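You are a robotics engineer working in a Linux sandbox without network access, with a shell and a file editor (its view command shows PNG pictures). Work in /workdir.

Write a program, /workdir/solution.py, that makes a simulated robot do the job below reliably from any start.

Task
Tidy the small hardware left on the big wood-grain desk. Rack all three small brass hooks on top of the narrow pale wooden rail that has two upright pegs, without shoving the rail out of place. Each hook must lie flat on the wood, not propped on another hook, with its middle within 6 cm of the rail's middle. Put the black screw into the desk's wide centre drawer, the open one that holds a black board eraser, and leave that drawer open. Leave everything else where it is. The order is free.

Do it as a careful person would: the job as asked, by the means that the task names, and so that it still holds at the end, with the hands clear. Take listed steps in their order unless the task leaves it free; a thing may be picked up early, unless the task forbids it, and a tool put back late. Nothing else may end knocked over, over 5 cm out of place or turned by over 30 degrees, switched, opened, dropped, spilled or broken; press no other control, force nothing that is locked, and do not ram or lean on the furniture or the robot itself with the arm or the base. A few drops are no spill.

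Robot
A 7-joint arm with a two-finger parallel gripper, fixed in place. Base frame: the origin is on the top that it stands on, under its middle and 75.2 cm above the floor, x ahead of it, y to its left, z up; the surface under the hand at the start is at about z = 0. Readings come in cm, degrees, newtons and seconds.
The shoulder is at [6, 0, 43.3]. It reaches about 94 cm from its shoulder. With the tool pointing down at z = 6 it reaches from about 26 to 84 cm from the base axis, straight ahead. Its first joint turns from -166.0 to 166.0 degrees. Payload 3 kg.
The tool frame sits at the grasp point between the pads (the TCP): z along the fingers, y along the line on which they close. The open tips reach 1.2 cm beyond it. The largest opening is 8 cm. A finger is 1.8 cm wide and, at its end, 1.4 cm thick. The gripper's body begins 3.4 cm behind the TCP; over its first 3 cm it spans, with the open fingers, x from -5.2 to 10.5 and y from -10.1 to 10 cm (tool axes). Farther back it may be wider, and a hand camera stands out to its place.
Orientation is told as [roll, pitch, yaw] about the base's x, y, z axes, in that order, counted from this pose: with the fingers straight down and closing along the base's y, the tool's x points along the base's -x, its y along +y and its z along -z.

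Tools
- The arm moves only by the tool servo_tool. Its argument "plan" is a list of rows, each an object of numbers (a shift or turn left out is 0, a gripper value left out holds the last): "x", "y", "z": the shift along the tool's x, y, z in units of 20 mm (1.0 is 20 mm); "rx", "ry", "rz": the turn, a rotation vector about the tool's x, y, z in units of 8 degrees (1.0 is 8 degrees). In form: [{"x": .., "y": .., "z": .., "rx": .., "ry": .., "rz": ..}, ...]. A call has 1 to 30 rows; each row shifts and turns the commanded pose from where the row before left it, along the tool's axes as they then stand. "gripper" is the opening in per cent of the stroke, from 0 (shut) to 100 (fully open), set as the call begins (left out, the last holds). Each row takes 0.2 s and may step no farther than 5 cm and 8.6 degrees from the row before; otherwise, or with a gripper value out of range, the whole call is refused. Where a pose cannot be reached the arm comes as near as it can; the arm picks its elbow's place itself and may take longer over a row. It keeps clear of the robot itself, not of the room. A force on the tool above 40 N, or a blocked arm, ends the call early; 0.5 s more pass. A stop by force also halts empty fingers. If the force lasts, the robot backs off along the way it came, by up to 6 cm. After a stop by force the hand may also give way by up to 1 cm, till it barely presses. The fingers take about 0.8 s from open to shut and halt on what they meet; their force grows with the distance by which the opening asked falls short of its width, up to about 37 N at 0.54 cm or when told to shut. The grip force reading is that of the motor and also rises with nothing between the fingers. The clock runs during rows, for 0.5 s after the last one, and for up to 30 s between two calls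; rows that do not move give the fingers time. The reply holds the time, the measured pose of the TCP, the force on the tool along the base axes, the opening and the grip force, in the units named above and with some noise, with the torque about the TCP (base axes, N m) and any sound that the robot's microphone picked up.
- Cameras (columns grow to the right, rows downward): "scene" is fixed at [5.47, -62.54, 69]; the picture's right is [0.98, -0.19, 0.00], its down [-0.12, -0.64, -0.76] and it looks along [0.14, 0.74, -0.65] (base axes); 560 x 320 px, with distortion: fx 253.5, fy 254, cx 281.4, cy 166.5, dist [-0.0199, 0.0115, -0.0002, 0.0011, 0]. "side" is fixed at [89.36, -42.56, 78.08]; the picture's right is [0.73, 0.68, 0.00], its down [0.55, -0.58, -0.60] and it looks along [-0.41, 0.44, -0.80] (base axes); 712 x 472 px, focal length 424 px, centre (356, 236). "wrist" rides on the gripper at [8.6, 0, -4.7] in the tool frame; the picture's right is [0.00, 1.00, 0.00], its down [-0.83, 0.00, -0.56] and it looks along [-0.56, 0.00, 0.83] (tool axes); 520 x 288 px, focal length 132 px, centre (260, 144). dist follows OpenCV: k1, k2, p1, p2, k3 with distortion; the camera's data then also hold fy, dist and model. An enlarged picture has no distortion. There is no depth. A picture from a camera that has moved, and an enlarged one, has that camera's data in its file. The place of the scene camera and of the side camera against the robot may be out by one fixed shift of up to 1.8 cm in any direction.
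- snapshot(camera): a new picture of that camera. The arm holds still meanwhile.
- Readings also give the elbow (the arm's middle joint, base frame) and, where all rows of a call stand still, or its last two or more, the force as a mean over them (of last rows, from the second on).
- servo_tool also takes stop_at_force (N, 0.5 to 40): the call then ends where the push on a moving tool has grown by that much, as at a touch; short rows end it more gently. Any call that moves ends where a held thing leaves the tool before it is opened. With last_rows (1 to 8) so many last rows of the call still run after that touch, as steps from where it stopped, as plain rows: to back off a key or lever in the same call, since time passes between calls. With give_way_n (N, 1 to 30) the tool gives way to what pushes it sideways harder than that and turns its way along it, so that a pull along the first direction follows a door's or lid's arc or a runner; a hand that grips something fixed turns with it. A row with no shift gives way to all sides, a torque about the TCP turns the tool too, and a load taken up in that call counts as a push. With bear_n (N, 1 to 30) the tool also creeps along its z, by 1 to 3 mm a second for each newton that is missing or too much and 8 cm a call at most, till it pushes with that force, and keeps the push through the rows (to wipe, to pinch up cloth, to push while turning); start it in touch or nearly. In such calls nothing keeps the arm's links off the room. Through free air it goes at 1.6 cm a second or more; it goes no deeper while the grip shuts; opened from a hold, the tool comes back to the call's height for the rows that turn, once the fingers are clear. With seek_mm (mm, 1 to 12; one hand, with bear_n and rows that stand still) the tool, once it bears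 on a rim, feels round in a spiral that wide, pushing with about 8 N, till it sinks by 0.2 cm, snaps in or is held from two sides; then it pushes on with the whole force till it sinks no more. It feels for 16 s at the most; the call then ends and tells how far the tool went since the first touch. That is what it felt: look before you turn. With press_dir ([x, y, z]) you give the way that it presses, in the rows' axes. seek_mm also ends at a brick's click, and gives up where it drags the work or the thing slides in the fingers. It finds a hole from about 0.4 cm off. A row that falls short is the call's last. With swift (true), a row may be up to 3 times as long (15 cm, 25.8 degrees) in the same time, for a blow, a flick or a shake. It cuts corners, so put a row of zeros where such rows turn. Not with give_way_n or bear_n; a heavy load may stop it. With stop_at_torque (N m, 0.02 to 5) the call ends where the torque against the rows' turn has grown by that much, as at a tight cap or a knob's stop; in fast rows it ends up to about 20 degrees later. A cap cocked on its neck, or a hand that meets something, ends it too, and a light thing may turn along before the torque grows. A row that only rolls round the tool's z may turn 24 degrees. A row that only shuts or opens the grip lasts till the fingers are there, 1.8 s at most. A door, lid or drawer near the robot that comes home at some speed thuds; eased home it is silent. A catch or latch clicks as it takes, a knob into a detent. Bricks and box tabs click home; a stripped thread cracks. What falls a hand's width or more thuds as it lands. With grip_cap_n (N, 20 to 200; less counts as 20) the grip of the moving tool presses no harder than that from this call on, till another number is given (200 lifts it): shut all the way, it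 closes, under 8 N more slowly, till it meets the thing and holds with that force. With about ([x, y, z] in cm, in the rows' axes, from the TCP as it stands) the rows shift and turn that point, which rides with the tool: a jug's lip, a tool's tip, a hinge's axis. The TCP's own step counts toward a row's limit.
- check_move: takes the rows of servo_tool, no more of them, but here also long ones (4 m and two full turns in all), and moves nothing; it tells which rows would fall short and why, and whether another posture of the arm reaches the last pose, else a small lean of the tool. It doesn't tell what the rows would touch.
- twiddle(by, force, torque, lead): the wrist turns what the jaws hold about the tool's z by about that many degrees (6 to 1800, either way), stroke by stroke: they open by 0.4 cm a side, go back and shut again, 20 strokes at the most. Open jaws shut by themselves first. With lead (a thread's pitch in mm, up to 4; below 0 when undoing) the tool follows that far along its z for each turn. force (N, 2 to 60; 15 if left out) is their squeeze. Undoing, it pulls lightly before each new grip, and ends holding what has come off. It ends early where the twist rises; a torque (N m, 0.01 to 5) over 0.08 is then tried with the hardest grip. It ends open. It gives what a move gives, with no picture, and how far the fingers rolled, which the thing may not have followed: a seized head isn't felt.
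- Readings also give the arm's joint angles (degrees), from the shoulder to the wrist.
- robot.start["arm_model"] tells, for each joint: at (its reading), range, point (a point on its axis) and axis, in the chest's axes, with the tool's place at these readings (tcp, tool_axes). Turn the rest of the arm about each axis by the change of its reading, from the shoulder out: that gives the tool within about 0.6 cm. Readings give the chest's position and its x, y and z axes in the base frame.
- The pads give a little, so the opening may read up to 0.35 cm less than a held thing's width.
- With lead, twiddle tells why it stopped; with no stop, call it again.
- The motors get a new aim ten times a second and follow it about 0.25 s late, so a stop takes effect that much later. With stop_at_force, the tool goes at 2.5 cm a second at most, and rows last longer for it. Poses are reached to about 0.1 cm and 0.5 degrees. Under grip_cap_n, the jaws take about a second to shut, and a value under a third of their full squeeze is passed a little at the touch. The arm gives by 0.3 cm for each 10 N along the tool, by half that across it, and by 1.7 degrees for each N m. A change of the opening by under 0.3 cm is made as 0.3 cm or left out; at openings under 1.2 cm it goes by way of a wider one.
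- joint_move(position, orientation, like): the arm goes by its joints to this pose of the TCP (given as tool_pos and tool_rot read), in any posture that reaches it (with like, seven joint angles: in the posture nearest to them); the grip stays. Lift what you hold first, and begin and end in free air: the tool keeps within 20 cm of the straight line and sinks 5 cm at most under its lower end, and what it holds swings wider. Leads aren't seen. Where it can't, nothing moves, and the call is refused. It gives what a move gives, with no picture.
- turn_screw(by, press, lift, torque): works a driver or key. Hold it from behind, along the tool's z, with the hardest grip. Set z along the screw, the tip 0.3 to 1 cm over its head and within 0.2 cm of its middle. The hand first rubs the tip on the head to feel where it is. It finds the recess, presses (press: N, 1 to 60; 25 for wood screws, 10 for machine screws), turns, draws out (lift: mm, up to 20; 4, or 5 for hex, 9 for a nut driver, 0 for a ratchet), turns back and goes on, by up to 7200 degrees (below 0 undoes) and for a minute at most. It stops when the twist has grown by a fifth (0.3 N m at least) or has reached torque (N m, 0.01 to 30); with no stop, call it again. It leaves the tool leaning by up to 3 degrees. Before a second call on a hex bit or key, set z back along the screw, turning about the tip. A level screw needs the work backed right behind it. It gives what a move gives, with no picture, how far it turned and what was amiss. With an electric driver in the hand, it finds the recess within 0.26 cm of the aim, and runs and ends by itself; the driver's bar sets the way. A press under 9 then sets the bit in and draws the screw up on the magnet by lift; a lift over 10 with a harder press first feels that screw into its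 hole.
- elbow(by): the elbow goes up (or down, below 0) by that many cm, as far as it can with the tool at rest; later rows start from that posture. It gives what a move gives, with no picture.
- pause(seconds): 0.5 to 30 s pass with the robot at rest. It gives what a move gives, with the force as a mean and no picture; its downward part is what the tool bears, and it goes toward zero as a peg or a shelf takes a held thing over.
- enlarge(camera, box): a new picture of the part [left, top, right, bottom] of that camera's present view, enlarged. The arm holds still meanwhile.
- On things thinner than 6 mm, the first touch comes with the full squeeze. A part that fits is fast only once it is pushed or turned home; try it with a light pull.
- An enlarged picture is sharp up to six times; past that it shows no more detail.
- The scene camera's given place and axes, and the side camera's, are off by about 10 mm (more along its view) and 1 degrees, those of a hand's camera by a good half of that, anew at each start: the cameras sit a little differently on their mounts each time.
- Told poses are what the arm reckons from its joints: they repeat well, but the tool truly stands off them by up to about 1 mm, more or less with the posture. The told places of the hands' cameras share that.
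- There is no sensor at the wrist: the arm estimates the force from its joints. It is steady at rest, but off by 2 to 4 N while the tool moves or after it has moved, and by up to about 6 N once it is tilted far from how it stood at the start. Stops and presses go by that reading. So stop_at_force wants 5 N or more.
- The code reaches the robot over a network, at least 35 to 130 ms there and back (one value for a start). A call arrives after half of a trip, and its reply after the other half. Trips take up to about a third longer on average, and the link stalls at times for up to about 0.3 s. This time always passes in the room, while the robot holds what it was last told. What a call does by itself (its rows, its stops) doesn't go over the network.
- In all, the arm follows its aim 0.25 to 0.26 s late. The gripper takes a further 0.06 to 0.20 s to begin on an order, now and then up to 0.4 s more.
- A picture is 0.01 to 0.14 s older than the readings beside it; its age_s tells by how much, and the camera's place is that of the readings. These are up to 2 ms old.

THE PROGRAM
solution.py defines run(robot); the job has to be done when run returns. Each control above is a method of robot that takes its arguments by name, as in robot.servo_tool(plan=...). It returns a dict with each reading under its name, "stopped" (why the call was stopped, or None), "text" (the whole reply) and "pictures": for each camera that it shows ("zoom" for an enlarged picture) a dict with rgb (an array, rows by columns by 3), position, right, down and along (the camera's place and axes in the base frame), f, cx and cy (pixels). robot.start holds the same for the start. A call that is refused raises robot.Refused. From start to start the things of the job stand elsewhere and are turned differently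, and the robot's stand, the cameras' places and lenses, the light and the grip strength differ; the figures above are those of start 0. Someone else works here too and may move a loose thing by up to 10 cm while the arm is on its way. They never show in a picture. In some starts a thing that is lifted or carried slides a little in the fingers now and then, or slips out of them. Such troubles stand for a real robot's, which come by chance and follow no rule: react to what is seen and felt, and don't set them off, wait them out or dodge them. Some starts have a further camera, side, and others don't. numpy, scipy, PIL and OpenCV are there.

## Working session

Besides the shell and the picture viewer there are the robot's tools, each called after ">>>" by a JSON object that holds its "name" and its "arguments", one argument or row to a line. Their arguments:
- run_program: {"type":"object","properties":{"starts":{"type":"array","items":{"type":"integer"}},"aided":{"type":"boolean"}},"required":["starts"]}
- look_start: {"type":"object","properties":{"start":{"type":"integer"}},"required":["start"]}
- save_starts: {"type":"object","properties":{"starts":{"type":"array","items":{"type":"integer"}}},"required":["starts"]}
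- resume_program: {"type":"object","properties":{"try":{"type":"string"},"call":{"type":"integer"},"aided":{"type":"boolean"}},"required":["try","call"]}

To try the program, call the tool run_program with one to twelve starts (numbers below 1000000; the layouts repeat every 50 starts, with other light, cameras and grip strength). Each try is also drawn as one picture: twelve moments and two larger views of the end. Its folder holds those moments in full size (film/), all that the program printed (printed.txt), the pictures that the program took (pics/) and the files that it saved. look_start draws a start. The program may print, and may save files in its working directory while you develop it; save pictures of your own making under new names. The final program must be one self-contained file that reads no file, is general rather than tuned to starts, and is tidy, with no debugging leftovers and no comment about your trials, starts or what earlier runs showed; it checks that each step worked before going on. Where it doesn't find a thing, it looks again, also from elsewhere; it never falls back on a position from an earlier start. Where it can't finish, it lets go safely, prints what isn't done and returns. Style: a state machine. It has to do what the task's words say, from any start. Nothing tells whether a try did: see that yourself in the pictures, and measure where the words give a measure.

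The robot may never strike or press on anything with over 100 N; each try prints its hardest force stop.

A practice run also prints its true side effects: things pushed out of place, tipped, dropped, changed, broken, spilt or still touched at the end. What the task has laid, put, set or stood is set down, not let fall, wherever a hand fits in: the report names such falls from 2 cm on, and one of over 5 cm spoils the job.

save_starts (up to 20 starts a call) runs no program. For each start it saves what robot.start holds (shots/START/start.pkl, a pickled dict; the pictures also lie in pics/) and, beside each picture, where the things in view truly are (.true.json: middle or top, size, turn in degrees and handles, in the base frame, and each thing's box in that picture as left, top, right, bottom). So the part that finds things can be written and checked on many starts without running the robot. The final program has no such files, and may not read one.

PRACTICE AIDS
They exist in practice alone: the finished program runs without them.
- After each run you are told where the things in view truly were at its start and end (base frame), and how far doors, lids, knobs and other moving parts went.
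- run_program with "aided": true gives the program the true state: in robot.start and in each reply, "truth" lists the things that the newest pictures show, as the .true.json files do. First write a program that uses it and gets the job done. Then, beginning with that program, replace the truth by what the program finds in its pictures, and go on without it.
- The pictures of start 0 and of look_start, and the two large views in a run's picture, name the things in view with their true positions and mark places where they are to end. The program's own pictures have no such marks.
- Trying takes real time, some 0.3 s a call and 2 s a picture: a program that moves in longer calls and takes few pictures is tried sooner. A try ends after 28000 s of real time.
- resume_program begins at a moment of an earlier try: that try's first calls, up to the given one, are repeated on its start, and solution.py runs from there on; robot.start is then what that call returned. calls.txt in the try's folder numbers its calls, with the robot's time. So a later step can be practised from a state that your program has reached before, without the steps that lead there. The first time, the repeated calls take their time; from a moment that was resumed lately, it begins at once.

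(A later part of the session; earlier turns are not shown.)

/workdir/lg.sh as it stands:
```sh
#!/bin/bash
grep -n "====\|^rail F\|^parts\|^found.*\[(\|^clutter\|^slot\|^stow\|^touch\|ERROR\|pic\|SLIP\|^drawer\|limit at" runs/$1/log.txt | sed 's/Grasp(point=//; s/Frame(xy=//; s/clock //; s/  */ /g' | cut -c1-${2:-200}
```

```bash
cd /workdir; cat dev/e_plan.py
```

```text
# ---------------------------------------------------------------------------- reach and clearance

UPPER_ARM, FOREARM, ELBOW_OFFSETS = 32.66, 39.28, (14.63, 12.12)
WRIST_OFFSET, WRIST_TO_TOOL = 8.8, 20.7
STAND = Block(Frame(np.array([-2.75, 4.0]), 0.0), np.array([17.5, 17.8]), 10.3)
CARRY_HEIGHT = PEG_TOP + TIP + 1.5
SLOT_LIMIT, RACKED_LIMIT = 5.3, 5.65    # from the rail's middle: where a hook is laid, and where it may stay


def wrist_of(pose):
    """Where the wrist stands against the shoulder."""
    fingers = axes_of(pose)[..., 2]
    back = pose[..., :3] - WRIST_TO_TOOL * fingers - SHOULDER
    aside = back - (back * fingers).sum(axis=-1, keepdims=True) * fingers
    return back - WRIST_OFFSET * aside / np.linalg.norm(aside, axis=-1, keepdims=True)


def stretch(pose):
    return np.linalg.norm(wrist_of(pose), axis=-1)


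def posture(pose):
    """Joint angles that about reach the pose with the arm in an upright plane and the elbow up."""
    wrist = wrist_of(pose)
    length = np.clip(np.linalg.norm(wrist, axis=-1), 22.0, 71.5)
    at_shoulder, at_elbow = np.degrees(np.arccos([
        (UPPER_ARM ** 2 + length ** 2 - FOREARM ** 2) / (2 * UPPER_ARM * length),
        (UPPER_ARM ** 2 + FOREARM ** 2 - length ** 2) / (2 * UPPER_ARM * FOREARM)]))
    shoulder = (np.degrees(np.arctan2(np.linalg.norm(wrist[..., :2], axis=-1), wrist[..., 2]))
                - at_shoulder - ELBOW_OFFSETS[0])
    elbow = 180 - at_elbow + sum(ELBOW_OFFSETS)
    bend = 180 - shoulder - elbow - (pose[..., 4:] * unit(azimuth(pose))).sum(axis=-1)
    return np.stack(np.broadcast_arrays(azimuth(pose), shoulder, 0, elbow, 0, bend, -spin_of(pose)), axis=-1)


def strain(pose):
    """A cost for nearing the arm's limits, infinite beyond them, and for leaning aside with a straight wrist."""
    length, spin = stretch(pose), spin_of(pose)
    aside = np.abs((pose[..., 4:] * unit(azimuth(pose) + 90)).sum(axis=-1))
    cost = (1.2 * np.maximum(length - 69.0, 0) + 3.0 * np.maximum(length - 71.2, 0)
            + 0.5 * np.maximum(26.0 - length, 0) + 3.0 * np.maximum(23.8 - length, 0)
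            + 0.002 * np.abs(spin - 45) + 0.03 * np.maximum(np.abs(spin - 45) - 135, 0)
            + np.arctan2(aside, np.abs(posture(pose)[..., 5]) + 5.0))
    return np.where((length > 22.7) & (length < UPPER_ARM + FOREARM) & (np.abs(spin - 45) < 160), cost, np.inf)


def into_reach(pose, z, shortest=27.0, longest=70.0):
    """The pose at height z, moved toward or away from the base as little as the arm's stretch needs."""
    shifts = np.array(sorted(np.arange(-200, 151) * 0.2, key=abs))
    poses = np.tile(pose, (len(shifts), 1))
    poses[:, :2] += shifts[:, None] * unit(azimuth(pose))
    poses[:, 2] = z
    length = stretch(poses)
    return poses[np.argmax((length >= shortest) & (length <= longest) & (radius(pose) + shifts > 17))]


def above(pose, rise):
    """A pose over this one that is no harder to reach."""
    length = stretch(pose)
    return into_reach(pose, pose[2] + rise, min(length - 0.1, 23.5 + 0.4 * rise), max(length + 0.01, 71.0))


def tip_depth(pitch):
    """How far the fingertips' lowest edge lies under the tool's point."""
    return unit(abs(pitch)) @ (TIP, PAD_HALF)


def skin(boxes, spacing):
    """Points all over the faces of boxes."""
    points = []
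    for low, high in boxes:
        axes = [np.linspace(a, b, int(np.ceil((b - a) / spacing)) + 1) for a, b in zip(low, high)]
        box = np.stack(np.meshgrid(*axes), axis=-1).reshape(-1, 3)
        points.append(box[(np.isclose(box, low) | np.isclose(box, high)).any(axis=1)])
    return np.vstack(points)


HAND_SKIN = skin(HAND_BOXES, 0.9)


@functools.cache
def finger_skin(opening):
    return skin(finger_boxes(opening), 0.45)


@dataclass
class Obstacles:
    """What the hand must keep off when it works on one level: blocks, and points on small things."""
    blocks: list
    points: np.ndarray
    level: float

    def crowding(self, pose, opening):
        """A cost for the hand's nearness to things; infinite where it would touch."""
        axes = axes_of(pose)
        body, fingers = pose[:3] + HAND_SKIN @ axes.T, pose[:3] + finger_skin(opening) @ axes.T
        body = body[body[:, 2] < STAND.top + 2.0]
        body_gap = min(block.distance(body).min(initial=9.0) for block in self.blocks)
        finger_gap = min(block.distance(fingers).min() for block in self.blocks if block.top > self.level + 0.2)
        if body_gap < 0.25 or finger_gap < 0.1:
            return np.inf
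        local, small_gap = (self.points - pose[:3]) @ axes, 9.0
        for low, high in finger_boxes(opening) + HAND_BOXES:
            outside = np.maximum(np.maximum(low - local, local - high), 0)
            small_gap = np.linalg.norm(outside, axis=1).min(initial=small_gap)
        return (3.0 * max(1.6 - body_gap, 0) + 20.0 * max(0.5 - body_gap, 0) + 30.0 * max(0.55 - small_gap, 0) ** 2
                + 4.0 * max(0.8 - finger_gap, 0) + 30.0 * max(0.3 - finger_gap, 0))

    def approach_crowding(self, pose, opening):
        """The crowding at the pose and on the last of the way down to it."""
        cost = self.crowding(pose, opening)
        if np.isfinite(cost) and stretch(pose) < 32.0:
            cost = max(cost, *(self.crowding(above(pose, rise), opening) for rise in (1.5, 3.0, 6.0)))
        return cost


def ranked(costs, *further_costs):
    """Indices in the order of their summed costs; the further ones are worked out only where needed."""
    queue = [(cost, 0, k) for k, cost in enumerate(costs) if np.isfinite(cost)]
    heapq.heapify(queue)
    while queue:
        cost, stage, k = heapq.heappop(queue)
        if stage == len(further_costs):
            note('ranked cost %.1f = %.1f + %.1f' % (cost, costs[k], cost - costs[k]))  # DEV
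            yield k
        elif np.isfinite(cost := cost + further_costs[stage](k)):
            heapq.heappush(queue, (cost, stage + 1, k))


# ---------------------------------------------------------------------------- picking up and setting down

@dataclass
class Hold:
    """The hand on a part that lies flat, with the fingertips on the surface."""
    part: Part
    grasp: Grasp
    flip: float     # which way round the hand stands, 0 or 180
    pitch: float
    opening: float  # of the fingers before they close or after they let go
    lead: float = 0.0   # how far a change of pitch has swung the part ahead of the tool's point

    @property
    def pose(self):
        yaw = self.part.yaw + self.part.hand * (self.grasp.closing + self.grasp.skew) - 90 + self.flip
        xy = self.part.place(self.grasp.point) - self.lead * unit(yaw)
        return make_pose(xy, self.part.level + tip_depth(self.pitch), yaw, self.pitch)

    def closed(self):
        """The hold once the pads have shut."""
        part, point = self.part, self.part.place(self.grasp.point)
        swing = part.hand * self.grasp.skew
        return replace(self, part=replace(part, xy=point + turned(part.xy - point, swing), yaw=part.yaw + swing),
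                       grasp=replace(self.grasp, skew=0.0))

    def overhang(self, pitch):
        """How far the part reaches under the fingertips once the hand has changed to this pitch."""
        pose = self.pose
        inside = (at_height(self.part.wire, self.part.level) - pose[:3]) @ axes_of(pose)
        lowest = (inside @ axes_of(make_pose((0, 0), 0, 0, pitch)).T)[:, 2].min()
        return max(-lowest - tip_depth(pitch), 0.0)

    def moved(self, frame, level, pitch):
        """The same hold where the part is let go."""
        lead = (tip_depth(self.pitch) - self.part.shape.thickness / 2) * np.sin(np.radians(pitch - self.pitch))
        return replace(self, part=replace(self.part, xy=frame.xy, yaw=frame.yaw, level=level), pitch=pitch,
                       opening=max(self.grasp.width + 0.9, 1.3), lead=lead)


def best_holds(holds, costs, obstacles, further_cost=lambda hold: 0.0):
    poses = np.array([hold.pose for hold in holds])
    order = ranked(np.array(costs) + strain(poses), lambda k: further_cost(holds[k]),
                   lambda k: obstacles.approach_crowding(poses[k], holds[k].opening))
    return (holds[k] for k in order)


def ways_to_pick(part, obstacles):
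    holds, costs = [], []
    for grasp, flip, pitch, (play, play_cost) in itertools.product(
            part.shape.grasps, (0, 180), range(-40, 21, 5), ((1.8, 0.0), (1.0, 1.0))):
        holds.append(Hold(part, grasp, flip, pitch, part.shape.span(grasp) + play))
        costs.append(grasp.cost + play_cost + abs(pitch) / 10 * (1 + abs(grasp.skew) / 20))
    return best_holds(holds, costs, obstacles)


def pitches_for(hold):
    """The pitches at which a held part may be let go, each with a cost for the tilt it then has."""
    tilts = hold.part.shape is HOOK or hold.grasp.closing == 90
    return [(pitch, abs(pitch - hold.pitch) / 8 * tilts + abs(pitch) / 40)
            for pitch in sorted({hold.pitch, *range(-40, 21, 10)})]


def squeeze(gap):
    """A cost for the gap between two hooks on the rail."""
    return np.where(gap < 0.3, np.inf, 6.0 * np.maximum(1.3 - gap, 0) ** 2)


def slot_costs(slots, rail, obstacles):
    """What it would cost to lay a hook, held in the usual way, across the rail at each slot."""
    costs = []
    for s in slots:
        holds = [Hold(Part(HOOK, rail.place([s, 0]), rail.yaw + yaw, 1, RAIL_TOP), HOOK.grasps[0], flip, pitch, 1.3)
                 for yaw, flip, pitch in itertools.product((90, 270), (0, 180), (-15, 0, 15))]
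        ease = [abs(hold.pitch) / 8 + strain(hold.pose) for hold in holds]
        costs.append(min(0.04 * s ** 2 + min(ease[k] + obstacles.crowding(holds[k].pose, 1.3)
                                             for k in np.argsort(ease)[:3]), 15.0))
    return np.array(costs)


def ways_to_rack(hold, rail, neighbours, obstacles):
    """Hooks go side by side across the rail if they can, leaving room for those still to come."""
    slots = np.linspace(-SLOT_LIMIT, SLOT_LIMIT, 37)
    holds, costs = [], []
    for s, (yaw, t, lie_cost), (pitch, pitch_cost) in itertools.product(
            slots, [(90, 0, 0), (270, 0, 0), *((yaw, t, 3 + 2 * abs(t)) for yaw in (0, 180) for t in (-1.2, 0, 1.2))],
            pitches_for(hold)):
        if np.hypot(s, t) <= SLOT_LIMIT + 0.01:
            holds.append(hold.moved(Frame(rail.place([s, t]), rail.yaw + yaw), RAIL_TOP, pitch))
            unlike = sum(abs(wrap(rail.yaw + yaw - hook.yaw)) > 45 for hook in neighbours)
            costs.append(0.04 * s ** 2 + lie_cost + pitch_cost + 0.5 * unlike)
    later = slot_costs(slots, rail, replace(obstacles, points=np.zeros((0, 3))))
    to_come = 2 - sum(part.shape is HOOK for part in neighbours)

    def room_cost(hold):
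        cost = sum(squeeze(distances(hold.part.wire, hook.wire).min() - HOOK.thickness) for hook in neighbours)
        free = later.copy()
        for hook in neighbours + [hold.part]:
            free += squeeze(np.abs(slots[:, None] - rail.local(hook.wire)[:, 0]).min(axis=1) - 1.25)
        if to_come == 2:
            free = free[:, None] + free + squeeze(np.abs(slots[:, None] - slots) - 2.1)
        return cost + min(free.min(), 40.0) * (to_come > 0)

    return best_holds(holds, costs, obstacles, room_cost)


def ways_to_stow(hold, drawer, obstacles):
    """The screw goes on the drawer's floor, near the middle and clear of the eraser."""
    holds, costs = [], []
    hand_yaw = hold.pose[3] - hold.part.yaw
    for x, y, yaw, (pitch, pitch_cost) in itertools.product(
            np.arange(5.0, drawer.length - 3.0, 1.5), np.arange(-21.0, 22.0, 3.0),
            (-40, -20, 0, 20, 40, 140, 160, 180, 200, 220), pitches_for(hold)):
        frame = Frame(drawer.edge.place([x, y]), drawer.edge.yaw + yaw - hand_yaw)
        holds.append(hold.moved(frame, DRAWER_FLOOR, pitch))
        costs.append(0.05 * abs(y) + 0.1 * abs(x - drawer.length / 2) + 0.5 * pitch_cost)

    def nearness(hold):
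        gap = drawer.eraser.distance(at_height(hold.part.wire, DRAWER_FLOOR)).min()
        return np.inf if gap < 1.0 else 0.5 * max(4.0 - gap, 0)

    return best_holds(holds, costs, obstacles, nearness)
```

```bash
cd /workdir; cat dev/g_job.py
```

```text
# ---------------------------------------------------------------------------- what is known of the desk

def box_points(frame, half, z):
    return at_height(frame.place(corners((-np.array(half), half))), z)


class Scene:
    def __init__(self):
        self.drawer, self.rail, self.parts = None, None, []
        self.screw_fell = False     # then it is to be set down by hand, even if it lies in the drawer

    def blocks(self):
        edge, length = self.drawer.edge, self.drawer.length

        def block(x, y, half, top):
            return Block(Frame(edge.place([x, y]), edge.yaw), np.array(half), top)

        blocks = [STAND, self.drawer.eraser,
                  block(-DESK_DEPTH / 2, 0, (DESK_DEPTH / 2, DESK_HALF), 0.0),
                  block(length / 2, 0, (length / 2, DRAWER_HALF), DRAWER_FLOOR),
                  block(length + 3.0, 0, (3.0, DRAWER_HALF + 2), DRAWER_FRONT)]
        blocks += [block(length / 2, side * (DRAWER_HALF + 10), (length / 2, 10), DRAWER_SIDE) for side in (-1, 1)]
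        if self.rail:
            blocks.append(Block(self.rail, RAIL_HALF, RAIL_TOP))
            blocks += [Block(Frame(self.rail.place([s, 0]), self.rail.yaw), np.full(2, PEG_RADIUS), PEG_TOP)
                       for s in (-PEG_SPACING, PEG_SPACING)]
        return blocks

    def obstacles(self, level, but=None, clutter=np.zeros((0, 3))):
        wires = [at_height(part.wire, part.level + part.shape.thickness) for part in self.parts if part is not but]
        return Obstacles(self.blocks(), np.vstack(wires + [clutter]), level)

    def zone(self, view, places, level, overhang=1.0):
        """Which places on a level belong to the surface there and aren't hidden by a higher one."""
        def crossing(z):
            eye = view.position
            return places + (eye[:2] - places) * (z - level) / (eye[2] - level)

        def over_rail(points, margin):
            return (np.abs(self.rail.local(points)) < RAIL_HALF + margin).all(axis=-1)

        if level == RAIL_TOP:
            zone = over_rail(places, 0.1)
            for z in np.linspace(RAIL_TOP, PEG_TOP, 8):
                zone &= np.linalg.norm(np.abs(self.rail.local(crossing(z))) - (PEG_SPACING, 0), axis=-1) > 0.6
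            return zone
        if level == 0:
            zone = on_desk(self.drawer.edge, places, -overhang) & (radius(places) < 92)
            zone &= STAND.distance(at_height(places, 0.0)) > 0
        else:
            x, y = np.moveaxis(self.drawer.edge.local(places), -1, 0)
            zone = (x < self.drawer.length - 0.4) & (np.abs(y) < DRAWER_HALF - 0.5)
            zone &= ~on_desk(self.drawer.edge, crossing(0.0), -0.3)
            for z in (level, ERASER_TOP):
                zone &= self.drawer.eraser.distance(at_height(crossing(z), z)) > 0.2
        for z in (0.0, 1.0, 2.0, RAIL_TOP):
            zone &= ~over_rail(crossing(z), 0.2)
        return zone

    def borne(self, part):
        """Whether the part could lie there; a line along the edge of the rail or the desk is a shadow."""
        if part.level == RAIL_TOP:
            return (np.abs(self.rail.local(part.xy)) < RAIL_HALF - 0.4).all()
        return part.level != 0 or on_desk(self.drawer.edge, part.xy, 0.9)

    def sightings(self, view, grid, zone, level):
        """The parts, faint ones too, that the view shows within a zone of the grid."""
        return [part for shape in (HOOK, SCREW) for part in find_parts(view, shape, grid, zone, level)
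                if self.borne(part)]

    def observe(self, view, frame, half, cell, levels, trust=1.0):
        """Replace what is known of the parts within a region by what the view shows there."""
        grid = Grid(frame.xy, half, cell, frame.yaw)
        for level in levels:
            zone = self.zone(view, grid.places(), level) & view.from_above(grid, level)[1]
            if zone.sum() * cell ** 2 < 8.0:
                continue
            least = trust * (0.85 if level == RAIL_TOP else 1.0)
            found = distinct([part for part in self.sightings(view, grid, zone, level)
                              if part.score >= least * part.shape.sure or self.expected(part)])
            note('found', level, [(p.shape.name, p.xy, round(p.yaw), p.hand, round(float(p.score), 2)) for p in found])  # DEV

            def outdated(part):
                in_view = ndimage.map_coordinates(zone, grid.index(part.wire).T, order=0).mean()
                return (in_view > (0.7 if level == RAIL_TOP else 0.99)
                        or any(np.linalg.norm(part.xy - new.xy) < 1.5 for new in found))

            self.parts = found + [part for part in self.parts if part.level != level or not outdated(part)]

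    def expected(self, part):
        """Whether such a part is known to have been laid there, so that a faint sight of it will do."""
        return any(p.shape is part.shape and p.level == part.level != 0 and np.linalg.norm(p.xy - part.xy) < 1.0
                   for p in self.parts)

    def move_rail(self, rail):
        """Take the rail's new place; what lay on it has to be seen anew if that has changed."""
        if self.rail and np.linalg.norm(rail.xy - self.rail.xy) > 1.0:
            self.parts = [part for part in self.parts if part.level != RAIL_TOP]
        self.rail = rail

    def on_rail(self):
        return [part for part in self.parts if part.level == RAIL_TOP]

    def in_place(self, part):
        if part.shape is SCREW:
            return part.level == DRAWER_FLOOR
        return (part.level == RAIL_TOP and np.linalg.norm(part.xy - self.rail.xy) < RACKED_LIMIT
                and np.abs(self.rail.local(part.wire)[:, 1]).max() < RAIL_HALF[1] + 0.15
                and all(distances(part.wire, other.wire).min() > 0.27 for other in self.on_rail() if other is not part))

    def missing(self, shape):
        """How many parts of this shape aren't known to be in their place."""
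        return max((3 if shape is HOOK else 1) - sum(self.in_place(p) for p in self.parts if p.shape is shape), 0)

    def wanted(self, part):
        """Whether the part still has to be picked up."""
        if self.in_place(part):
            return part.shape is SCREW and self.screw_fell
        return self.missing(part.shape) > 0


# ---------------------------------------------------------------------------- the job

class State(Enum):
    FIND_DRAWER = auto()
    SURVEY = auto()
    CHOOSE = auto()
    LOCATE = auto()
    SEARCH = auto()
    PICK = auto()
    RACK = auto()
    STOW = auto()
    CHECK_RAIL = auto()
    CHECK_DRAWER = auto()
    RECOVER = auto()
    FINISH = auto()


VISIT_LIMITS = {State.FIND_DRAWER: 4, State.SURVEY: 5, State.LOCATE: 45, State.PICK: 30, State.RECOVER: 8,
                State.CHOOSE: 90}


class Job:
    """The state machine: each state's method does one step, checks it and names the next state."""

    def __init__(self, robot):
        self.arm, self.scene = Arm(robot), Scene()
        self.camera = Camera(self.arm, self.scene)
        self.visits = Counter()
        self.early_views = []       # wide views that the camera is calibrated on
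        self.drawer_view = None
        self.target = None          # the part being worked on
        self.hold = None            # how it is to be, or is, held
        self.last_seen = None       # where to search for it
        self.failures = []          # where parts lay that couldn't be picked
        self.bad_poses = []         # poses that weren't reached, or at which a pick or a setting down failed
        self.checked = set()        # the checks made since a part was last touched

    def run(self):
        state = State.FIND_DRAWER
        while state is not State.FINISH:
            self.visits[state] += 1
            if self.visits[state] > VISIT_LIMITS.get(state, 99):
                break
            note('====', state.name, 'clock %.0f' % self.arm.reading['clock'])  # DEV
            try:
                state = getattr(self, state.name.lower())()
            except Slipped:
                note('SLIPPED', self.arm.pose)  # DEV
                self.scene.screw_fell |= self.hold.part.shape is SCREW
                self.last_seen, state = self.arm.pose[:2], State.SEARCH
            except (Hindered, self.arm.robot.Refused):
                note_error()  # DEV
                state = State.RECOVER
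        self.finish()

    def find_drawer(self):
        """Look all round from high up, then measure the drawer from above the desk's edge."""
        here, attempt = self.arm.pose, self.visits[State.FIND_DRAWER] - 1
        spot = within_radii(here, 38.0, 50.0 - 4 * attempt)
        views = []
        for spin in (-90, 0, 90, 180)[::1 if spin_of(here) < 45 else -1]:
            self.arm.go(make_pose(spot, 50.0 + 3 * attempt, azimuth(spot) + spin), opening=FULL_OPENING)
            views.append(self.camera.look())
        self.early_views += views
        edge = rough_edge(views)
        if edge is None:
            return State.FIND_DRAWER
        region = box_points(Frame(edge.place([10.0, 0.0]), edge.yaw), (18.0, 42.0), DRAWER_FRONT)
        self.arm.travel(self.camera.vantage(region, 33.0 + 4 * attempt))
        self.drawer_view = self.camera.look()
        self.early_views.append(self.drawer_view)
        self.scene.drawer = find_drawer(self.drawer_view, edge)
        note('drawer', self.scene.drawer)  # DEV
        return State.SURVEY if self.scene.drawer else State.FIND_DRAWER

    def survey(self):
        """Search all of the desk that is in reach, in other and smaller pieces each time."""
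        attempt, scene = self.visits[State.SURVEY] - 1, self.scene
        places = Grid((6.0, 0.0), 90.0, 3.0).places().reshape(-1, 2)
        places = places[on_desk(scene.drawer.edge, places, -3.0) & (STAND.distance(at_height(places, 0.0)) > 0)]
        tiles = []
        for inner, outer, count, way in ((12, 52, 3 + attempt, -1), (52, 90, 5 + 2 * attempt, 1)):
            sector = np.floor((azimuth(places) + 120) / 240 * count)
            for k in range(count)[::way]:
                cell = places[(radius(places) >= inner) & (radius(places) < outer) & (sector == k)]
                if len(cell) >= 6:
                    spot, height = within_radii(cell.mean(axis=0), 34.0, 62.0), max(52.0 - 6 * attempt, 40.0)
                    self.arm.travel(lens_pose(spot, height, azimuth(spot), -15))
                    tiles.append(self.camera.look(at_height(cell, 0.0)))
        rail = rough_rail(tiles + self.early_views[:4] * (attempt == 0), Grid((30.0, 0.0), (70.0, 95.0), 0.5),
                          scene.drawer.edge)
        if attempt == 0:
            spot = rail.xy if rail else SHOULDER[:2] + 50 * unit(azimuth(places.mean(axis=0)))
            for spins in (range(-60, 21, 10), range(100, 171, 10)):
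                self.arm.travel(self.camera.vantage(box_points(Frame(spot, 0.0), (8, 8), 0.0), 21.0, spins))
                self.early_views.append(self.camera.look())
            ties = calibrate(self.camera.mount, self.early_views + tiles)
            note('mount', self.camera.mount.error, ties)  # DEV
            scene.drawer = find_drawer(self.drawer_view, scene.drawer.edge) or scene.drawer
            note('drawer', self.scene.drawer)  # DEV
        if rail:
            scene.move_rail(rail)
        if not (rail and self.measure_rail()):
            return State.SURVEY
        scene.parts = [part for part in scene.parts if part.level != 0]
        for tile in tiles:
            grid = Grid(*tile.footprint(0.0), 0.14)
            scene.parts += scene.sightings(tile, grid, scene.zone(tile, grid.places(), 0.0), 0.0)
        scene.parts = distinct(scene.parts)
        note('parts', [(p.shape.name, p.xy, round(p.yaw), p.level, round(float(p.score), 2)) for p in scene.parts])  # DEV
        self.checked = {State.CHECK_RAIL}
        return State.CHECK_DRAWER if attempt else State.CHOOSE

    def measure_rail(self, lowest=CARRY_HEIGHT):
        """Measure the rail and what lies on it, from higher up if it isn't where it was."""
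        scene = self.scene
        for z, spread in ((lowest + 0.5, 1.5), (20.0, 12.0), (lowest + 4.0, 2.5), (30.0, 20.0), (lowest + 6.0, 3.0)):
            view = self.camera.inspect(box_points(scene.rail, RAIL_HALF + spread, RAIL_TOP), z, lowest)
            if spread > 5:
                rail = rough_rail([view], Grid(scene.rail.xy, RAIL_HALF[0] + spread + 6, 0.3), scene.drawer.edge)
                scene.move_rail(rail or scene.rail)
            elif rail := fit_rail(view, scene.rail):
                scene.move_rail(rail)
                note('rail', rail)  # DEV
                scene.observe(view, rail, RAIL_HALF + 2.0, 0.07, (RAIL_TOP,))
                return True
        return False

    def choose(self):
        """Take the likeliest part that isn't in its place; when none is wanted, check the work."""
        scene = self.scene
        loose = [part for part in scene.parts if scene.wanted(part) and self.failed_at(part) < 6]
        if loose:
            self.target = max(loose, key=self.urgency)
            near_rail = (np.abs(scene.rail.local(self.target.xy)) < RAIL_HALF + 20.0).all()
            return State.CHECK_RAIL if near_rail and State.CHECK_RAIL not in self.checked else State.LOCATE
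        if scene.missing(SCREW) or scene.missing(HOOK):
            return State.SURVEY
        return next((state for state in (State.CHECK_DRAWER, State.CHECK_RAIL) if state not in self.checked),
                    State.FINISH)

    def urgency(self, part):
        """Sure sightings come first; of these a stray on the rail, then the screw, then hooks near the rail."""
        return (min(part.score / part.shape.sure, 1.1) - 0.15 * self.failed_at(part) + 0.2 * (part.level == RAIL_TOP)
                + 0.1 * (part.shape is SCREW) - 0.001 * np.linalg.norm(part.xy - self.scene.rail.xy))

    def failed_at(self, part):
        return sum(np.linalg.norm(part.xy - xy) < 2.5 for xy in self.failures)

    def locate(self):
        """Hover over the target, measure it, and settle on a hold that the arm can reach."""
        scene, part, arm = self.scene, self.target, self.arm
        self.last_seen = part.xy
        hold = next(ways_to_pick(part, scene.obstacles(part.level, part)), None)
        for _ in range(3):
            region = box_points(Frame(part.xy, 0.0), (4.5, 4.5), part.level)
            if hold:
                arm.travel(above(hold.pose, max(7.5, CARRY_HEIGHT - hold.pose[2])))
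                view = self.camera.look(region)
            else:
                view = self.camera.inspect(region, 14.0)
            scene.parts.remove(part)
            scene.observe(view, Frame(part.xy, scene.rail.yaw), 7.0, 0.07, (part.level,),
                          trust=0.88 if self.failed_at(part) else 1.0)
            same = [p for p in scene.parts
                    if p.shape is part.shape and scene.wanted(p) and np.linalg.norm(p.xy - part.xy) < 3.0]
            if not same:
                self.failures.append(part.xy)
                return State.SEARCH
            part = self.target = min(same, key=lambda p: np.linalg.norm(p.xy - part.xy))
            clutter = find_clutter(view, part, lambda places: scene.zone(view, places, part.level, -0.5))
            hold = self.first_in_reach(ways_to_pick(part, scene.obstacles(part.level, part, clutter)))
            note('clutter', len(clutter), 'hold', hold and (hold.grasp, hold.flip, hold.pitch, hold.opening, hold.pose))  # DEV
            if hold is None:
                break
            hover = above(hold.pose, arm.pose[2] - hold.pose[2])
            close = np.linalg.norm(hover[:2] - arm.pose[:2]) < 3.0 and abs(spin_of(hover) - spin_of(arm.pose)) < 25
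            if close and not arm.twisted:
                break
        if hold is None:
            self.failures += [part.xy] * 2
            return State.CHOOSE
        self.hold = hold
        return State.PICK

    def first_in_reach(self, holds):
        """The best of these holds that the arm can reach and that is unlike those that have failed."""
        fresh = (hold for hold in holds if not any(alike(hold.pose, pose) for pose in self.bad_poses))
        for hold in itertools.islice(fresh, 12):
            if self.arm.can_reach(*self.arm.climb(hold.pose, CARRY_HEIGHT)[::-1], hold.pose):
                return hold
            self.bad_poses.append(hold.pose)
        return None

    def search(self):
        """Look round the place where a part was last known to be."""
        self.arm.set_opening(FULL_OPENING)
        region = Frame(self.last_seen, azimuth(self.last_seen))
        view = self.camera.inspect(box_points(region, (14.0, 16.0), 0.0), 26.0)
        if np.linalg.norm(self.scene.rail.xy - region.xy) < 30 and not self.measure_rail():
            return State.SURVEY
        self.scene.observe(view, region, (18.0, 26.0), 0.1, (0.0, DRAWER_FLOOR), trust=0.8)
        return State.CHOOSE

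    def pick(self):
        """Feel down to the surface, shut the fingers on the part and lift it."""
        arm, hold = self.arm, self.hold
        self.checked.clear()
        arm.go(above(hold.pose, arm.pose[2] - hold.pose[2]), opening=hold.opening)
        height = arm.touch_down(hold.pose)
        if height is None or height > 0.3 or not arm.close_on(hold.grasp.width):
            self.failures.append(hold.part.xy)
            self.bad_poses.append(hold.pose)
            self.release(hold.opening)
            return State.CHOOSE
        self.scene.parts.remove(hold.part)
        self.hold = hold.closed()
        fallen_in = hold.part.shape is SCREW and hold.part.level == DRAWER_FLOOR
        arm.go(*arm.climb(arm.pose, arm.pose[2] + 3.0 if fallen_in else self.carry_height()))
        return State.RACK if hold.part.shape is HOOK else State.STOW

    def carry_height(self):
        return CARRY_HEIGHT + max(self.hold.overhang(pitch) for pitch in (0, -15))

    def set_down(self, hold):
        """Lower the held part onto its place and let go; tells whether the surface was felt there."""
        arm, early = self.arm, self.hold.overhang(hold.pitch)
        height = arm.touch_down(hold.pose, early)
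        if height is None or height > early + 1.3:
            self.bad_poses.append(hold.pose)
            arm.go(*arm.climb(arm.pose, self.carry_height()))
            return False
        self.scene.parts.append(hold.part)
        self.release(hold.opening)
        return True

    def release(self, opening):
        """Open only so far, rise clear, then open fully."""
        self.arm.set_opening(opening)
        self.arm.go(*self.arm.climb(self.arm.pose, CARRY_HEIGHT))
        self.arm.set_opening(FULL_OPENING)

    def rack(self):
        """Carry the hook to the rail and lay it in a free place."""
        scene, height = self.scene, self.carry_height()
        if not self.measure_rail(height):
            return State.RECOVER
        hold = self.first_in_reach(ways_to_rack(self.hold, scene.rail, scene.on_rail(), scene.obstacles(RAIL_TOP)))
        note('slot', hold and (scene.rail.local(hold.part.xy), wrap(hold.part.yaw - scene.rail.yaw), hold.pitch, hold.pose))  # DEV
        if hold is None:
            return State.RECOVER
        self.arm.travel(above(hold.pose, height - hold.pose[2]), height)
        if self.set_down(hold):
            return State.CHECK_RAIL
        return State.RACK if self.visits[State.RACK] % 4 else State.RECOVER

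    def stow(self):
        """Carry the screw to the drawer and lay it on the floor there."""
        hold = self.hold if self.hold.part.level == DRAWER_FLOOR else self.bring_over_drawer()
        if hold is None:
            return State.RECOVER
        self.last_seen = hold.part.xy
        if self.set_down(hold):
            self.scene.screw_fell = False
            return State.CHECK_DRAWER
        return State.STOW if self.visits[State.STOW] % 3 else State.RECOVER

    def bring_over_drawer(self):
        """Keep over the desk until the place in the drawer is seen to be free; returns the hold there."""
        scene, height = self.scene, self.carry_height()
        drawer = scene.drawer
        for _ in range(3):
            hold = self.first_in_reach(ways_to_stow(self.hold, drawer, scene.obstacles(DRAWER_FLOOR)))
            note('stow', hold and (drawer.edge.local(hold.part.xy), hold.pitch, hold.pose))  # DEV
            if hold is None:
                return None
            brink = np.array([*drawer.edge.place([-4.0, drawer.edge.local(hold.pose)[1]]), *hold.pose[2:]])
            self.arm.travel(into_reach(brink, height), height)
            eraser = find_eraser(self.camera.look(), drawer.edge, drawer.length)
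            note('eraser', eraser)  # DEV
            if eraser is None or np.linalg.norm(eraser.frame.xy - drawer.eraser.frame.xy) < 2.0:
                break
            drawer.eraser = eraser
        self.arm.go(above(hold.pose, height - hold.pose[2]))
        return hold

    def check_rail(self):
        if not self.measure_rail():
            return State.SURVEY
        self.checked.add(State.CHECK_RAIL)
        note('on rail', [(self.scene.rail.local(p.xy), round(wrap(p.yaw - self.scene.rail.yaw)), self.scene.in_place(p)) for p in self.scene.on_rail()])  # DEV
        return State.CHOOSE

    def check_drawer(self):
        drawer = self.scene.drawer
        floor, half = Frame(drawer.edge.place([drawer.length / 2, 0]), drawer.edge.yaw), (drawer.length / 2, DRAWER_HALF)
        for z in (20.0, 28.0):
            view = self.camera.inspect(box_points(floor, half, DRAWER_FLOOR), z)
            drawer.eraser = find_eraser(view, drawer.edge, drawer.length) or drawer.eraser
            self.scene.observe(view, floor, np.add(half, 2.0), 0.1, (DRAWER_FLOOR,))
            if not self.scene.missing(SCREW):
                break
        self.checked.add(State.CHECK_DRAWER)
        return State.CHOOSE

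    def put_back(self):
        """Lay the held part where it was taken from, or failing that on whatever is under the hand."""
        arm, hold, height = self.arm, self.hold, self.carry_height()
        with contextlib.suppress(Hindered):
            arm.travel(above(hold.pose, height - hold.pose[2]), height)
            self.set_down(hold)
        if arm.holding:
            arm.feel_along([arm.pose - (0, 0, arm.pose[2] - DRAWER_FLOOR, 0, 0, 0)], step=0.2, force=5)
            self.release(hold.opening)
        self.last_seen = arm.pose[:2]

    def recover(self):
        """After a hindered move: rise, lay down what is held, and look again."""
        self.arm.go(above(self.arm.pose, max(self.scene.drawer is not None and 12.0 - self.arm.pose[2], 2.0)))
        if self.arm.holding:
            self.put_back()
        if self.scene.drawer is None:
            return State.FIND_DRAWER
        if self.scene.rail is None or self.last_seen is None:
            return State.SURVEY
        self.failures.append(self.last_seen)
        return State.SEARCH

    def finish(self):
        """Leave the hand empty and high over the desk, and say how the job stands."""
        try:
            if self.arm.holding:
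                self.put_back()
            self.arm.go(*self.arm.climb(self.arm.pose, 25.0), into_reach(self.arm.pose, max(self.arm.pose[2], 25.0)))
        except (Slipped, Hindered, self.arm.robot.Refused):
            print("The hand couldn't be cleared.")
        hooks, screw = self.scene.missing(HOOK), self.scene.missing(SCREW)
        if hooks:
            print(f"Not done: {hooks} of the three hooks not seen racked on the rail.")
        if screw:
            print("Not done: the screw is not seen in the drawer.")
        elif self.scene.screw_fell:
            print("Not done well: the screw fell into the drawer and couldn't be taken up again to be set down.")
        elif not hooks:
            print("Done: three hooks on the rail, the screw in the drawer.")


def run(robot):
    Job(robot).run()
```

```bash
cd /workdir; cat dev/f_arm.py; cat dev/a_head.py dev/b_geom.py
```

```text
# ---------------------------------------------------------------------------- the robot

EMPTY_WIDTH = 0.13      # shut fingers that read less than this hold nothing
SWING_HEIGHT = 18.0     # from here up, a move by the joints stays clear of the desk and the robot's stand


class Slipped(Exception):
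    """The held part has left the fingers."""


class Hindered(Exception):
    """The arm didn't get where it was sent, or the held part has turned over in the fingers."""


def leg(start, end, step):
    """Poses from start to end in steps that a row allows, swerving round the robot's base."""
    spins, length = spin_of(np.array([start, end])), np.linalg.norm(end[:2] - start[:2])
    count = int(max(np.linalg.norm(end[:3] - start[:3]) / step, abs(spins[1] - spins[0]) / 8)) + 1
    while True:
        t = np.linspace(0, 1, count + 1)
        poses = start + (end - start) * t[:, None]
        inner = np.minimum(np.minimum(radius(start) + t * length, radius(end) + (1 - t) * length), 33.0)
        poses[:, :2] = SHOULDER[:2] + unit(azimuth(poses)) * np.maximum(radius(poses), inner * (length > 8))[:, None]
        poses[:, 3] = azimuth(poses) + spins[0] + (spins[1] - spins[0]) * t
        turns = Rotation.from_matrix(axes_of(poses))
        if (np.linalg.norm(np.diff(poses[:, :3], axis=0), axis=1).max() <= step
                and np.degrees((turns[:-1].inv() * turns[1:]).magnitude()).max() <= 8.3):
            return poses[1:]
        count += 1 + count // 20


def rows_between(poses):
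    poses = np.array(poses)
    axes = axes_of(poses)
    shifts = np.einsum("nji,nj->ni", axes[:-1], np.diff(poses[:, :3], axis=0)) / 2
    turns = Rotation.from_matrix(axes[:-1].transpose(0, 2, 1) @ axes[1:]).as_rotvec(degrees=True) / 8
    return [dict(zip(("x", "y", "z", "rx", "ry", "rz"), map(float, row))) for row in np.hstack([shifts, turns])]


class Arm:
    def __init__(self, robot):
        self.robot, self.reading = robot, robot.start
        self.held_width = None

    @property
    def pose(self):
        axes = Rotation.from_euler("xyz", self.reading["tool_rot"], degrees=True).as_matrix()
        return pose_from(self.reading["tool_pos"], axes @ TOOL_DOWN)

    @property
    def holding(self):
        return self.held_width is not None

    @property
    def twisted(self):
        """Whether the upper arm or the forearm has rolled far out of the plain posture."""
        angles = self.reading["joint angles"]
        return abs(angles[2]) > 60 or abs(angles[4]) > 75

    def path(self, stops, step=4.8):
        poses = [self.pose]
        for stop in stops:
            poses.extend(leg(poses[-1], stop, step))
        return poses

    def can_reach(self, *stops):
        poses = self.path(stops)
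        picks = np.unique(np.linspace(0, len(poses) - 1, min(len(poses), 31)).round().astype(int))
        text = self.robot.check_move(plan=rows_between([poses[k] for k in picks]))["text"]
        note('check', stops[-1], 'd %.1f spin %.0f' % (stretch(stops[-1]), spin_of(stops[-1])), text[:300])  # DEV
        return "fall short" not in text

    def servo(self, rows, **options):
        """Run rows; tells whether they were stopped early."""
        for first in range(0, len(rows), 30):
            self.reading = self.robot.servo_tool(plan=rows[first:first + 30], **options)
            note_reading(self, options)  # DEV
            width = self.reading["grip_width"]
            if self.holding and width < min(0.5 * self.held_width, self.held_width - 0.1):
                self.held_width = width if width > EMPTY_WIDTH else None
                raise Hindered if self.holding else Slipped
            if self.reading["stopped"]:
                return True
        return False

    def go(self, *stops, opening=None):
        options = {} if opening is None else dict(gripper=100 * opening / FULL_OPENING)
        note('go', stops[-1])  # DEV
        stopped = self.servo(rows_between(self.path(stops)) + [{}], **options)
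        if stopped and self.holding:
            self.servo([{}] * 4)
        if stopped or np.linalg.norm(self.pose[:3] - stops[-1][:3]) > 3.0:
            raise Hindered

    def travel(self, pose, lowest=CARRY_HEIGHT):
        """Go up, across and down to a pose."""
        here = self.pose
        far = np.linalg.norm(pose[:2] - here[:2]) > 25 or abs(spin_of(pose) - spin_of(here)) > 100
        if (far or self.twisted) and not self.holding:
            self.swing_to(pose if pose[2] >= SWING_HEIGHT else into_reach(pose, SWING_HEIGHT))
        self.go(*self.climb(self.pose, lowest), *self.climb(pose, lowest)[::-1], pose)

    def swing_to(self, pose):
        """Go by the joints, high over the desk, into the plain posture for this pose."""
        if self.pose[2] < SWING_HEIGHT - 0.5:
            blocked = self.servo(rows_between(self.path(self.climb(self.pose, SWING_HEIGHT))) + [{}])
            if blocked and self.pose[2] < STAND.top + 2.0:
                raise Hindered
        orientation = Rotation.from_matrix(axes_of(pose) @ TOOL_DOWN).as_euler("xyz", degrees=True)
        try:
            self.reading = self.robot.joint_move(position=pose[:3].tolist(), orientation=orientation.tolist(),
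                                                 like=posture(pose).tolist())
            note_reading(self, dict(joint_move=np.round(posture(pose))))  # DEV
        except self.robot.Refused:
            note('refused')  # DEV
            self.go(pose)
        if self.reading["stopped"]:
            raise Hindered

    @staticmethod
    def climb(pose, z):
        """Stops that lead from the pose up to at least height z."""
        rises = [rise for rise in (1.5, 3.0, 6.0) if pose[2] + rise < min(z, CARRY_HEIGHT)]
        return [above(pose, rise) for rise in rises + [z - pose[2]] if rise > 0.2]

    def set_opening(self, opening):
        self.held_width = None
        self.servo([{}], gripper=100 * opening / FULL_OPENING)

    def close_on(self, width):
        """Shut the fingers; tells whether they hold something about this wide."""
        for _ in range(3):
            if not self.servo([dict(z=-0.025), {}], gripper=0):
                break
        self.servo([{}] * 3)
        felt = self.reading["grip_width"]
        self.held_width = felt if max(EMPTY_WIDTH, width - 0.45) < felt < width + 0.45 else None
        return self.holding

    def feel_along(self, stops, step, force):
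        """Move in small steps till the push on the tool grows by this force; tells whether it did."""
        return self.servo(rows_between(self.path(stops, step)), stop_at_force=force)

    def touch_down(self, pose, early=0.0):
        """Lower the hand till it feels something; returns how far over the pose that was, or None."""
        near = early + 0.6
        stops = [above(pose, rise) for rise in (6.0, 3.0, 1.5) if near + 0.3 < rise < self.pose[2] - pose[2] - 0.3]
        touched = self.feel_along(stops + [above(pose, near)], step=1.0, force=10)
        for _ in range(2):
            if not touched and self.pose[2] < pose[2] + near + 0.4:
                self.go(above(pose, near))
            end = np.array([*(self.pose[:2] if touched else pose[:2]), 0.0, *pose[3:]])
            end[2] = max(pose[2] - 0.7, self.pose[2] - 3.5)
            level = [] if touched else [pose + (0, 0, 0.25, 0, 0, 0)]
            touched = self.feel_along(level + [end], step=0.06, force=5)
            if not touched or self.pose[2] < pose[2] + early + 0.25:
                break
        note('touch', touched, self.pose[:3] - pose[:3], 'early %.2f' % early)  # DEV
        return self.pose[2] - pose[2] if touched else None


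class Camera:
    """The camera on the hand."""

    def __init__(self, arm, scene):
        self.arm, self.scene, self.mount = arm, scene, Mount()
        self.lens = {key: arm.robot.start["pictures"]["wrist"][key] for key in ("rgb", "f", "cx", "cy")}
        self.size = np.array(self.lens["rgb"].shape[1::-1])

    def pixels(self, pose, points):
        """Where points would be in a picture taken at this pose."""
        axes = axes_of(pose)
        right, down, along = (axes @ LENS_AXES).T
        told = dict(position=pose[:3] + axes @ LENS, right=right, down=down, along=along)
        return View({**self.lens, **told}, self.mount).pixels(points)

    def look(self, points=None):
        """A whole picture, or an enlarged one of these points."""
        picture = None
        if points is not None:
            pixels = self.pixels(self.arm.pose, points)
            low, high = np.clip(pixels.min(axis=0) - 3, 0, self.size), np.clip(pixels.max(axis=0) + 3, 0, self.size)
            if (high - low).min() > 10 and ((high - low) / self.size).max() < 0.9:
                picture = self.arm.robot.enlarge(camera="wrist", box=[*low.tolist(), *high.tolist()])["pictures"]["zoom"]
        if picture is None:
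            picture = self.arm.robot.snapshot(camera="wrist")["pictures"]["wrist"]
        note_picture()  # DEV
        return View(picture, self.mount, self.arm.reading["grip_width"], self.arm.holding)

    def vantage(self, points, z, spins=range(-90, 181, 10)):
        """The pose at height z from which the points are seen best, clear of the fingers."""
        centre, now = (points.max(axis=0) + points.min(axis=0)) / 2, spin_of(self.arm.pose)
        window = np.array([(8, 5), (self.size[0] - 8, 145 if self.arm.holding else 175)])
        stand = Obstacles([STAND], np.zeros((0, 3)), 0.0)
        poses, costs = [], []
        for spin, pitch in itertools.product(spins, (0, -15)):
            pose = make_pose(centre, z, azimuth(centre) + spin, pitch)
            lens = axes_of(pose) @ LENS
            pose[:2] -= lens[:2] + unit(pose[3]) * (z + lens[2] - centre[2]) * np.tan(np.radians(15 + pitch))
            pose = into_reach(pose, z)
            pixels = self.pixels(pose, points)
            outside = np.maximum(np.maximum(window[0] - pixels, pixels - window[1]), 0).sum(axis=1).mean()
            aside = np.linalg.norm((pose[:3] + lens - centre)[:2]) / (z + lens[2] - centre[2])
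            held_past_edge = self.arm.holding and not on_desk(self.scene.drawer.edge, pose, 3.0)
            poses.append(pose)
            costs.append(0.3 * outside + 3 * aside + 3 * (np.ptp(pixels, axis=0) / self.size).max()
                         + 0.003 * abs(spin - now) + 2.0 * held_past_edge + strain(pose))
        best = next(ranked(costs, lambda k: stand.crowding(poses[k], FULL_OPENING)), None)
        if best is None:
            raise Hindered
        return poses[best]

    def inspect(self, points, z, lowest=CARRY_HEIGHT):
        """Go where the points are seen best, and take an enlarged picture of them."""
        self.arm.travel(self.vantage(points, z), lowest)
        return self.look(points)
"""Rack three brass hooks on the peg rail and put the black screw into the open drawer.

Lengths are in cm and angles in degrees, in the base frame; the desk top is z = 0.
A tool pose is the vector [x, y, z, yaw, lean_x, lean_y]: the hand camera looks toward yaw,
and the fingers lean from straight down toward (lean_x, lean_y).
"""
import contextlib
import functools
import heapq
import itertools
from collections import Counter
from dataclasses import dataclass, replace
from enum import Enum, auto

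import cv2
import numpy as np
from scipy import ndimage, optimize
from scipy.spatial.transform import Rotation

# ---------------------------------------------------------------------------- geometry

TOOL_DOWN = np.diag([-1.0, 1.0, -1.0])
SHOULDER = np.array([6.0, 0.0, 43.3])


def unit(angle):
    """The horizontal unit vector(s) at this angle."""
    a = np.radians(angle)
    return np.stack([np.cos(a), np.sin(a)], axis=-1)


def angle_of(v):
    v = np.asarray(v)
    return np.degrees(np.arctan2(v[..., 1], v[..., 0]))


def wrap(angle, low=-180.0, period=360.0):
    return (angle - low) % period + low


def turned(points, angle):
    """Plane points turned about the origin."""
    c, s = unit(angle)
    return np.asarray(points, float) @ np.array([[c, s], [-s, c]])


def at_height(points, z):
    points = np.asarray(points, float)
    return np.concatenate([points, np.broadcast_to(z, points.shape[:-1])[..., None]], axis=-1)


def distances(first, second):
    """From each of the first points (rows) to each of the second (columns)."""
    return np.linalg.norm(first[:, None] - second[None], axis=-1)


def radius(p):
    """Distance from the arm's first axis."""
    return np.linalg.norm(np.asarray(p)[..., :2] - SHOULDER[:2], axis=-1)


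def azimuth(p):
    return angle_of(np.asarray(p)[..., :2] - SHOULDER[:2])


def within_radii(p, low, high):
    return SHOULDER[:2] + unit(azimuth(p)) * np.clip(radius(p), low, high)


def spin_of(pose):
    """The tool's yaw against the arm's direction, which the last joint has to supply."""
    return wrap(pose[..., 3] - azimuth(pose), -135.0)


def alike(first, second):
    """Whether two poses are much the same."""
    return (np.linalg.norm(first[:3] - second[:3]) < 0.8 and abs(wrap(first[3] - second[3])) < 8
            and np.linalg.norm(first[4:] - second[4:]) < 4)


def make_pose(xy, z, yaw, pitch=0.0):
    """A pose whose fingers lean by pitch toward yaw, so that they close along a level line."""
    return np.array([xy[0], xy[1], z, yaw, *(pitch * unit(yaw))])


def axes_of(pose):
    """The tool's axes, as matrix columns, for one pose or many."""
    pose = np.asarray(pose, float)
    zero = np.zeros(pose.shape[:-1])
    lean = Rotation.from_rotvec(np.stack([pose[..., 5], -pose[..., 4], zero], -1), degrees=True)
    yaw = Rotation.from_rotvec(np.stack([zero, zero, pose[..., 3]], -1), degrees=True)
    return (lean * yaw).as_matrix() @ TOOL_DOWN


def pose_from(position, axes):
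    fingers = axes[:, 2]
    lean = unit(angle_of(fingers)) * np.degrees(np.arccos(np.clip(-fingers[2], -1, 1)))
    upright = Rotation.from_rotvec([-lean[1], lean[0], 0], degrees=True).as_matrix() @ axes
    return np.array([*position, angle_of(-upright[:, 0]), *lean])
```

```bash
cd /workdir; sed -n 242,274p runs/014_start58/log.txt | cut -c1-250; echo; ./lg.sh 014_start80 | grep -n -A3 "clutter" | cut -c1-200 | head -70; grep check runs/014_start80/log.txt
```

```text
==== LOCATE clock 197
ranked cost 20.7 = 18.1 + 2.6
   t198.9 [ 66.43  35.55  18.05  30.51 -13.05  -7.8 ] w7.96 F [ 0.2 -0.3 -1.4] q [29 55  2 69 -2 71  1]   
   t203.9 [  58.55   66.4    18.   -130.43   25.75   30.48] w7.96 F [-1.9 -0.2  2.8] q [  52   64   -1   72   -3    4 -174] {'joint_move': ([  52.,   64.,    0.,   72.,    0.,    4., -178.])}  
go [ 58.52  66.43   9.04 229.7   25.87  30.51]
   t205.1 [  58.47   66.46    8.99 -130.25   26.1    30.32] w7.96 F [-1.1 -1.   0.8] q [  52   78   -2   60   -5    3 -172]   
  [pic 26]
found 0.0 [('hook', ([59.38, 66.8 ]), 202, 1, 1.0)]
clutter 0 hold None
==== CHOOSE clock 205
==== LOCATE clock 205
ranked cost 1.3 = 1.3 + 0.0
go [ 54.95  61.26  14.   231.37   9.36  11.72]
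   t207.5 [  55.04   61.24   14.02 -128.37    9.22   11.96] w7.96 F [-0.9 -1.3  0.4] q [  50   59    2   76   -3   31 -179]   
  [pic 27]
found 0.0 [('hook', ([59.36, 66.79]), 202, 1, 1.0)]
clutter 0 hold None
==== CHOOSE clock 208
==== LOCATE clock 208
ranked cost 1.3 = 1.3 + 0.0
go [ 54.94  61.25  14.   231.38   9.36  11.72]
   t209.3 [  54.92   61.22   14.04 -128.87    9.32   11.88] w7.96 F [ 0.1 -0.8  0.4] q [  50   59    2   76   -3   30 -178]   
  [pic 28]
found 0.0 [('hook', ([59.35, 66.78]), 202, 1, 0.99)]
ranked cost 20.7 = 18.1 + 2.6
check [ 58.52  66.44   1.54 232.23  24.5   31.62] d 71.9 spin 181 every row is in reach
clutter 0 hold (Grasp(point=(0.9, 0), closing=120, width=2.05, cost=8.0, skew=0.0), 0, -40, (3.896397627755756), ([ 58.52,  66.44,   1.54, 232.23,  24.5 ,  31.62]))
go [ 58.52  66.44   9.04 232.23  24.5   31.62]
   t211.7 [  58.45   66.47    8.97 -127.44   24.4    31.32] w7.96 F [-1.5 -0.1  1.8] q [  50   78    2   60   -5    3 -178]   
  [pic 29]
found 0.0 [('hook', ([59.37, 66.82]), 202, 1, 1.0)]
clutter 0 hold None
==== CHOOSE clock 212

27:87:clutter 0 hold ((0, 0), closing=90, width=0.85, cost=0.0, skew=0), 180, 0, (2.4000000000000004), ([ 48.68, -18.4 , 1.25, 401.24, 0. , 0. ]))
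28-88:==== PICK 69
29-95:touch True [0.03 0.03 0.02] early 0.00
30-100:==== STOW 83
--
45:147:clutter 0 hold ((-1.3, 0), closing=90, width=0.35, cost=0.0, skew=0.0), 0, 0, (2.1500000000000004), ([ 63.04, 5.59, 1.25, 302.41, 0. , -0. ]))
46-148:==== PICK 117
47-155:touch True [ 0.04 -0. -0.01] early 0.00
48-160:==== RACK 131
--
61:202:clutter 0 hold ((-1.3, 0), closing=90, width=0.35, cost=0.0, skew=0.0), 180, 0, (2.1500000000000004), ([ 49.77, 1.94, 1.25, 462.27, -0. , 0. ]))
62-203:==== PICK 156
63-210:touch True [ 0. -0.07 0.01] early 0.00
64-215:==== RACK 170
--
78:255:clutter 0 hold None
79-256:==== CHOOSE 193
80-257:==== LOCATE 193
81-261: [pic 28]
--
83:263:clutter 0 hold None
84-264:==== CHOOSE 195
85-265:==== LOCATE 195
86-269: [pic 29]
--
88:271:clutter 0 hold None
89-272:==== CHOOSE 197
90-273:==== SURVEY 197
91-278: [pic 30]
check [ 48.68 -18.4    1.25 401.24   0.     0.  ] d 43.3 spin 65 every row is in reach
check [50.7  32.73 -7.45 90.17 -0.    0.  ] d 55.5 spin 54 every row is in reach
check [ 63.04   5.59   1.25 302.41   0.    -0.  ] d 53.0 spin -63 every row is in reach
check [ 73.86 -12.37   4.25 410.01   0.     0.  ] d 62.9 spin 60 every row is in reach
check [ 49.77   1.94   1.25 462.27  -0.     0.  ] d 41.0 spin 100 every row is in reach
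check [ 70.35  -6.03   4.25 410.     0.     0.  ] d 58.8 spin 55 every row is in reach
```

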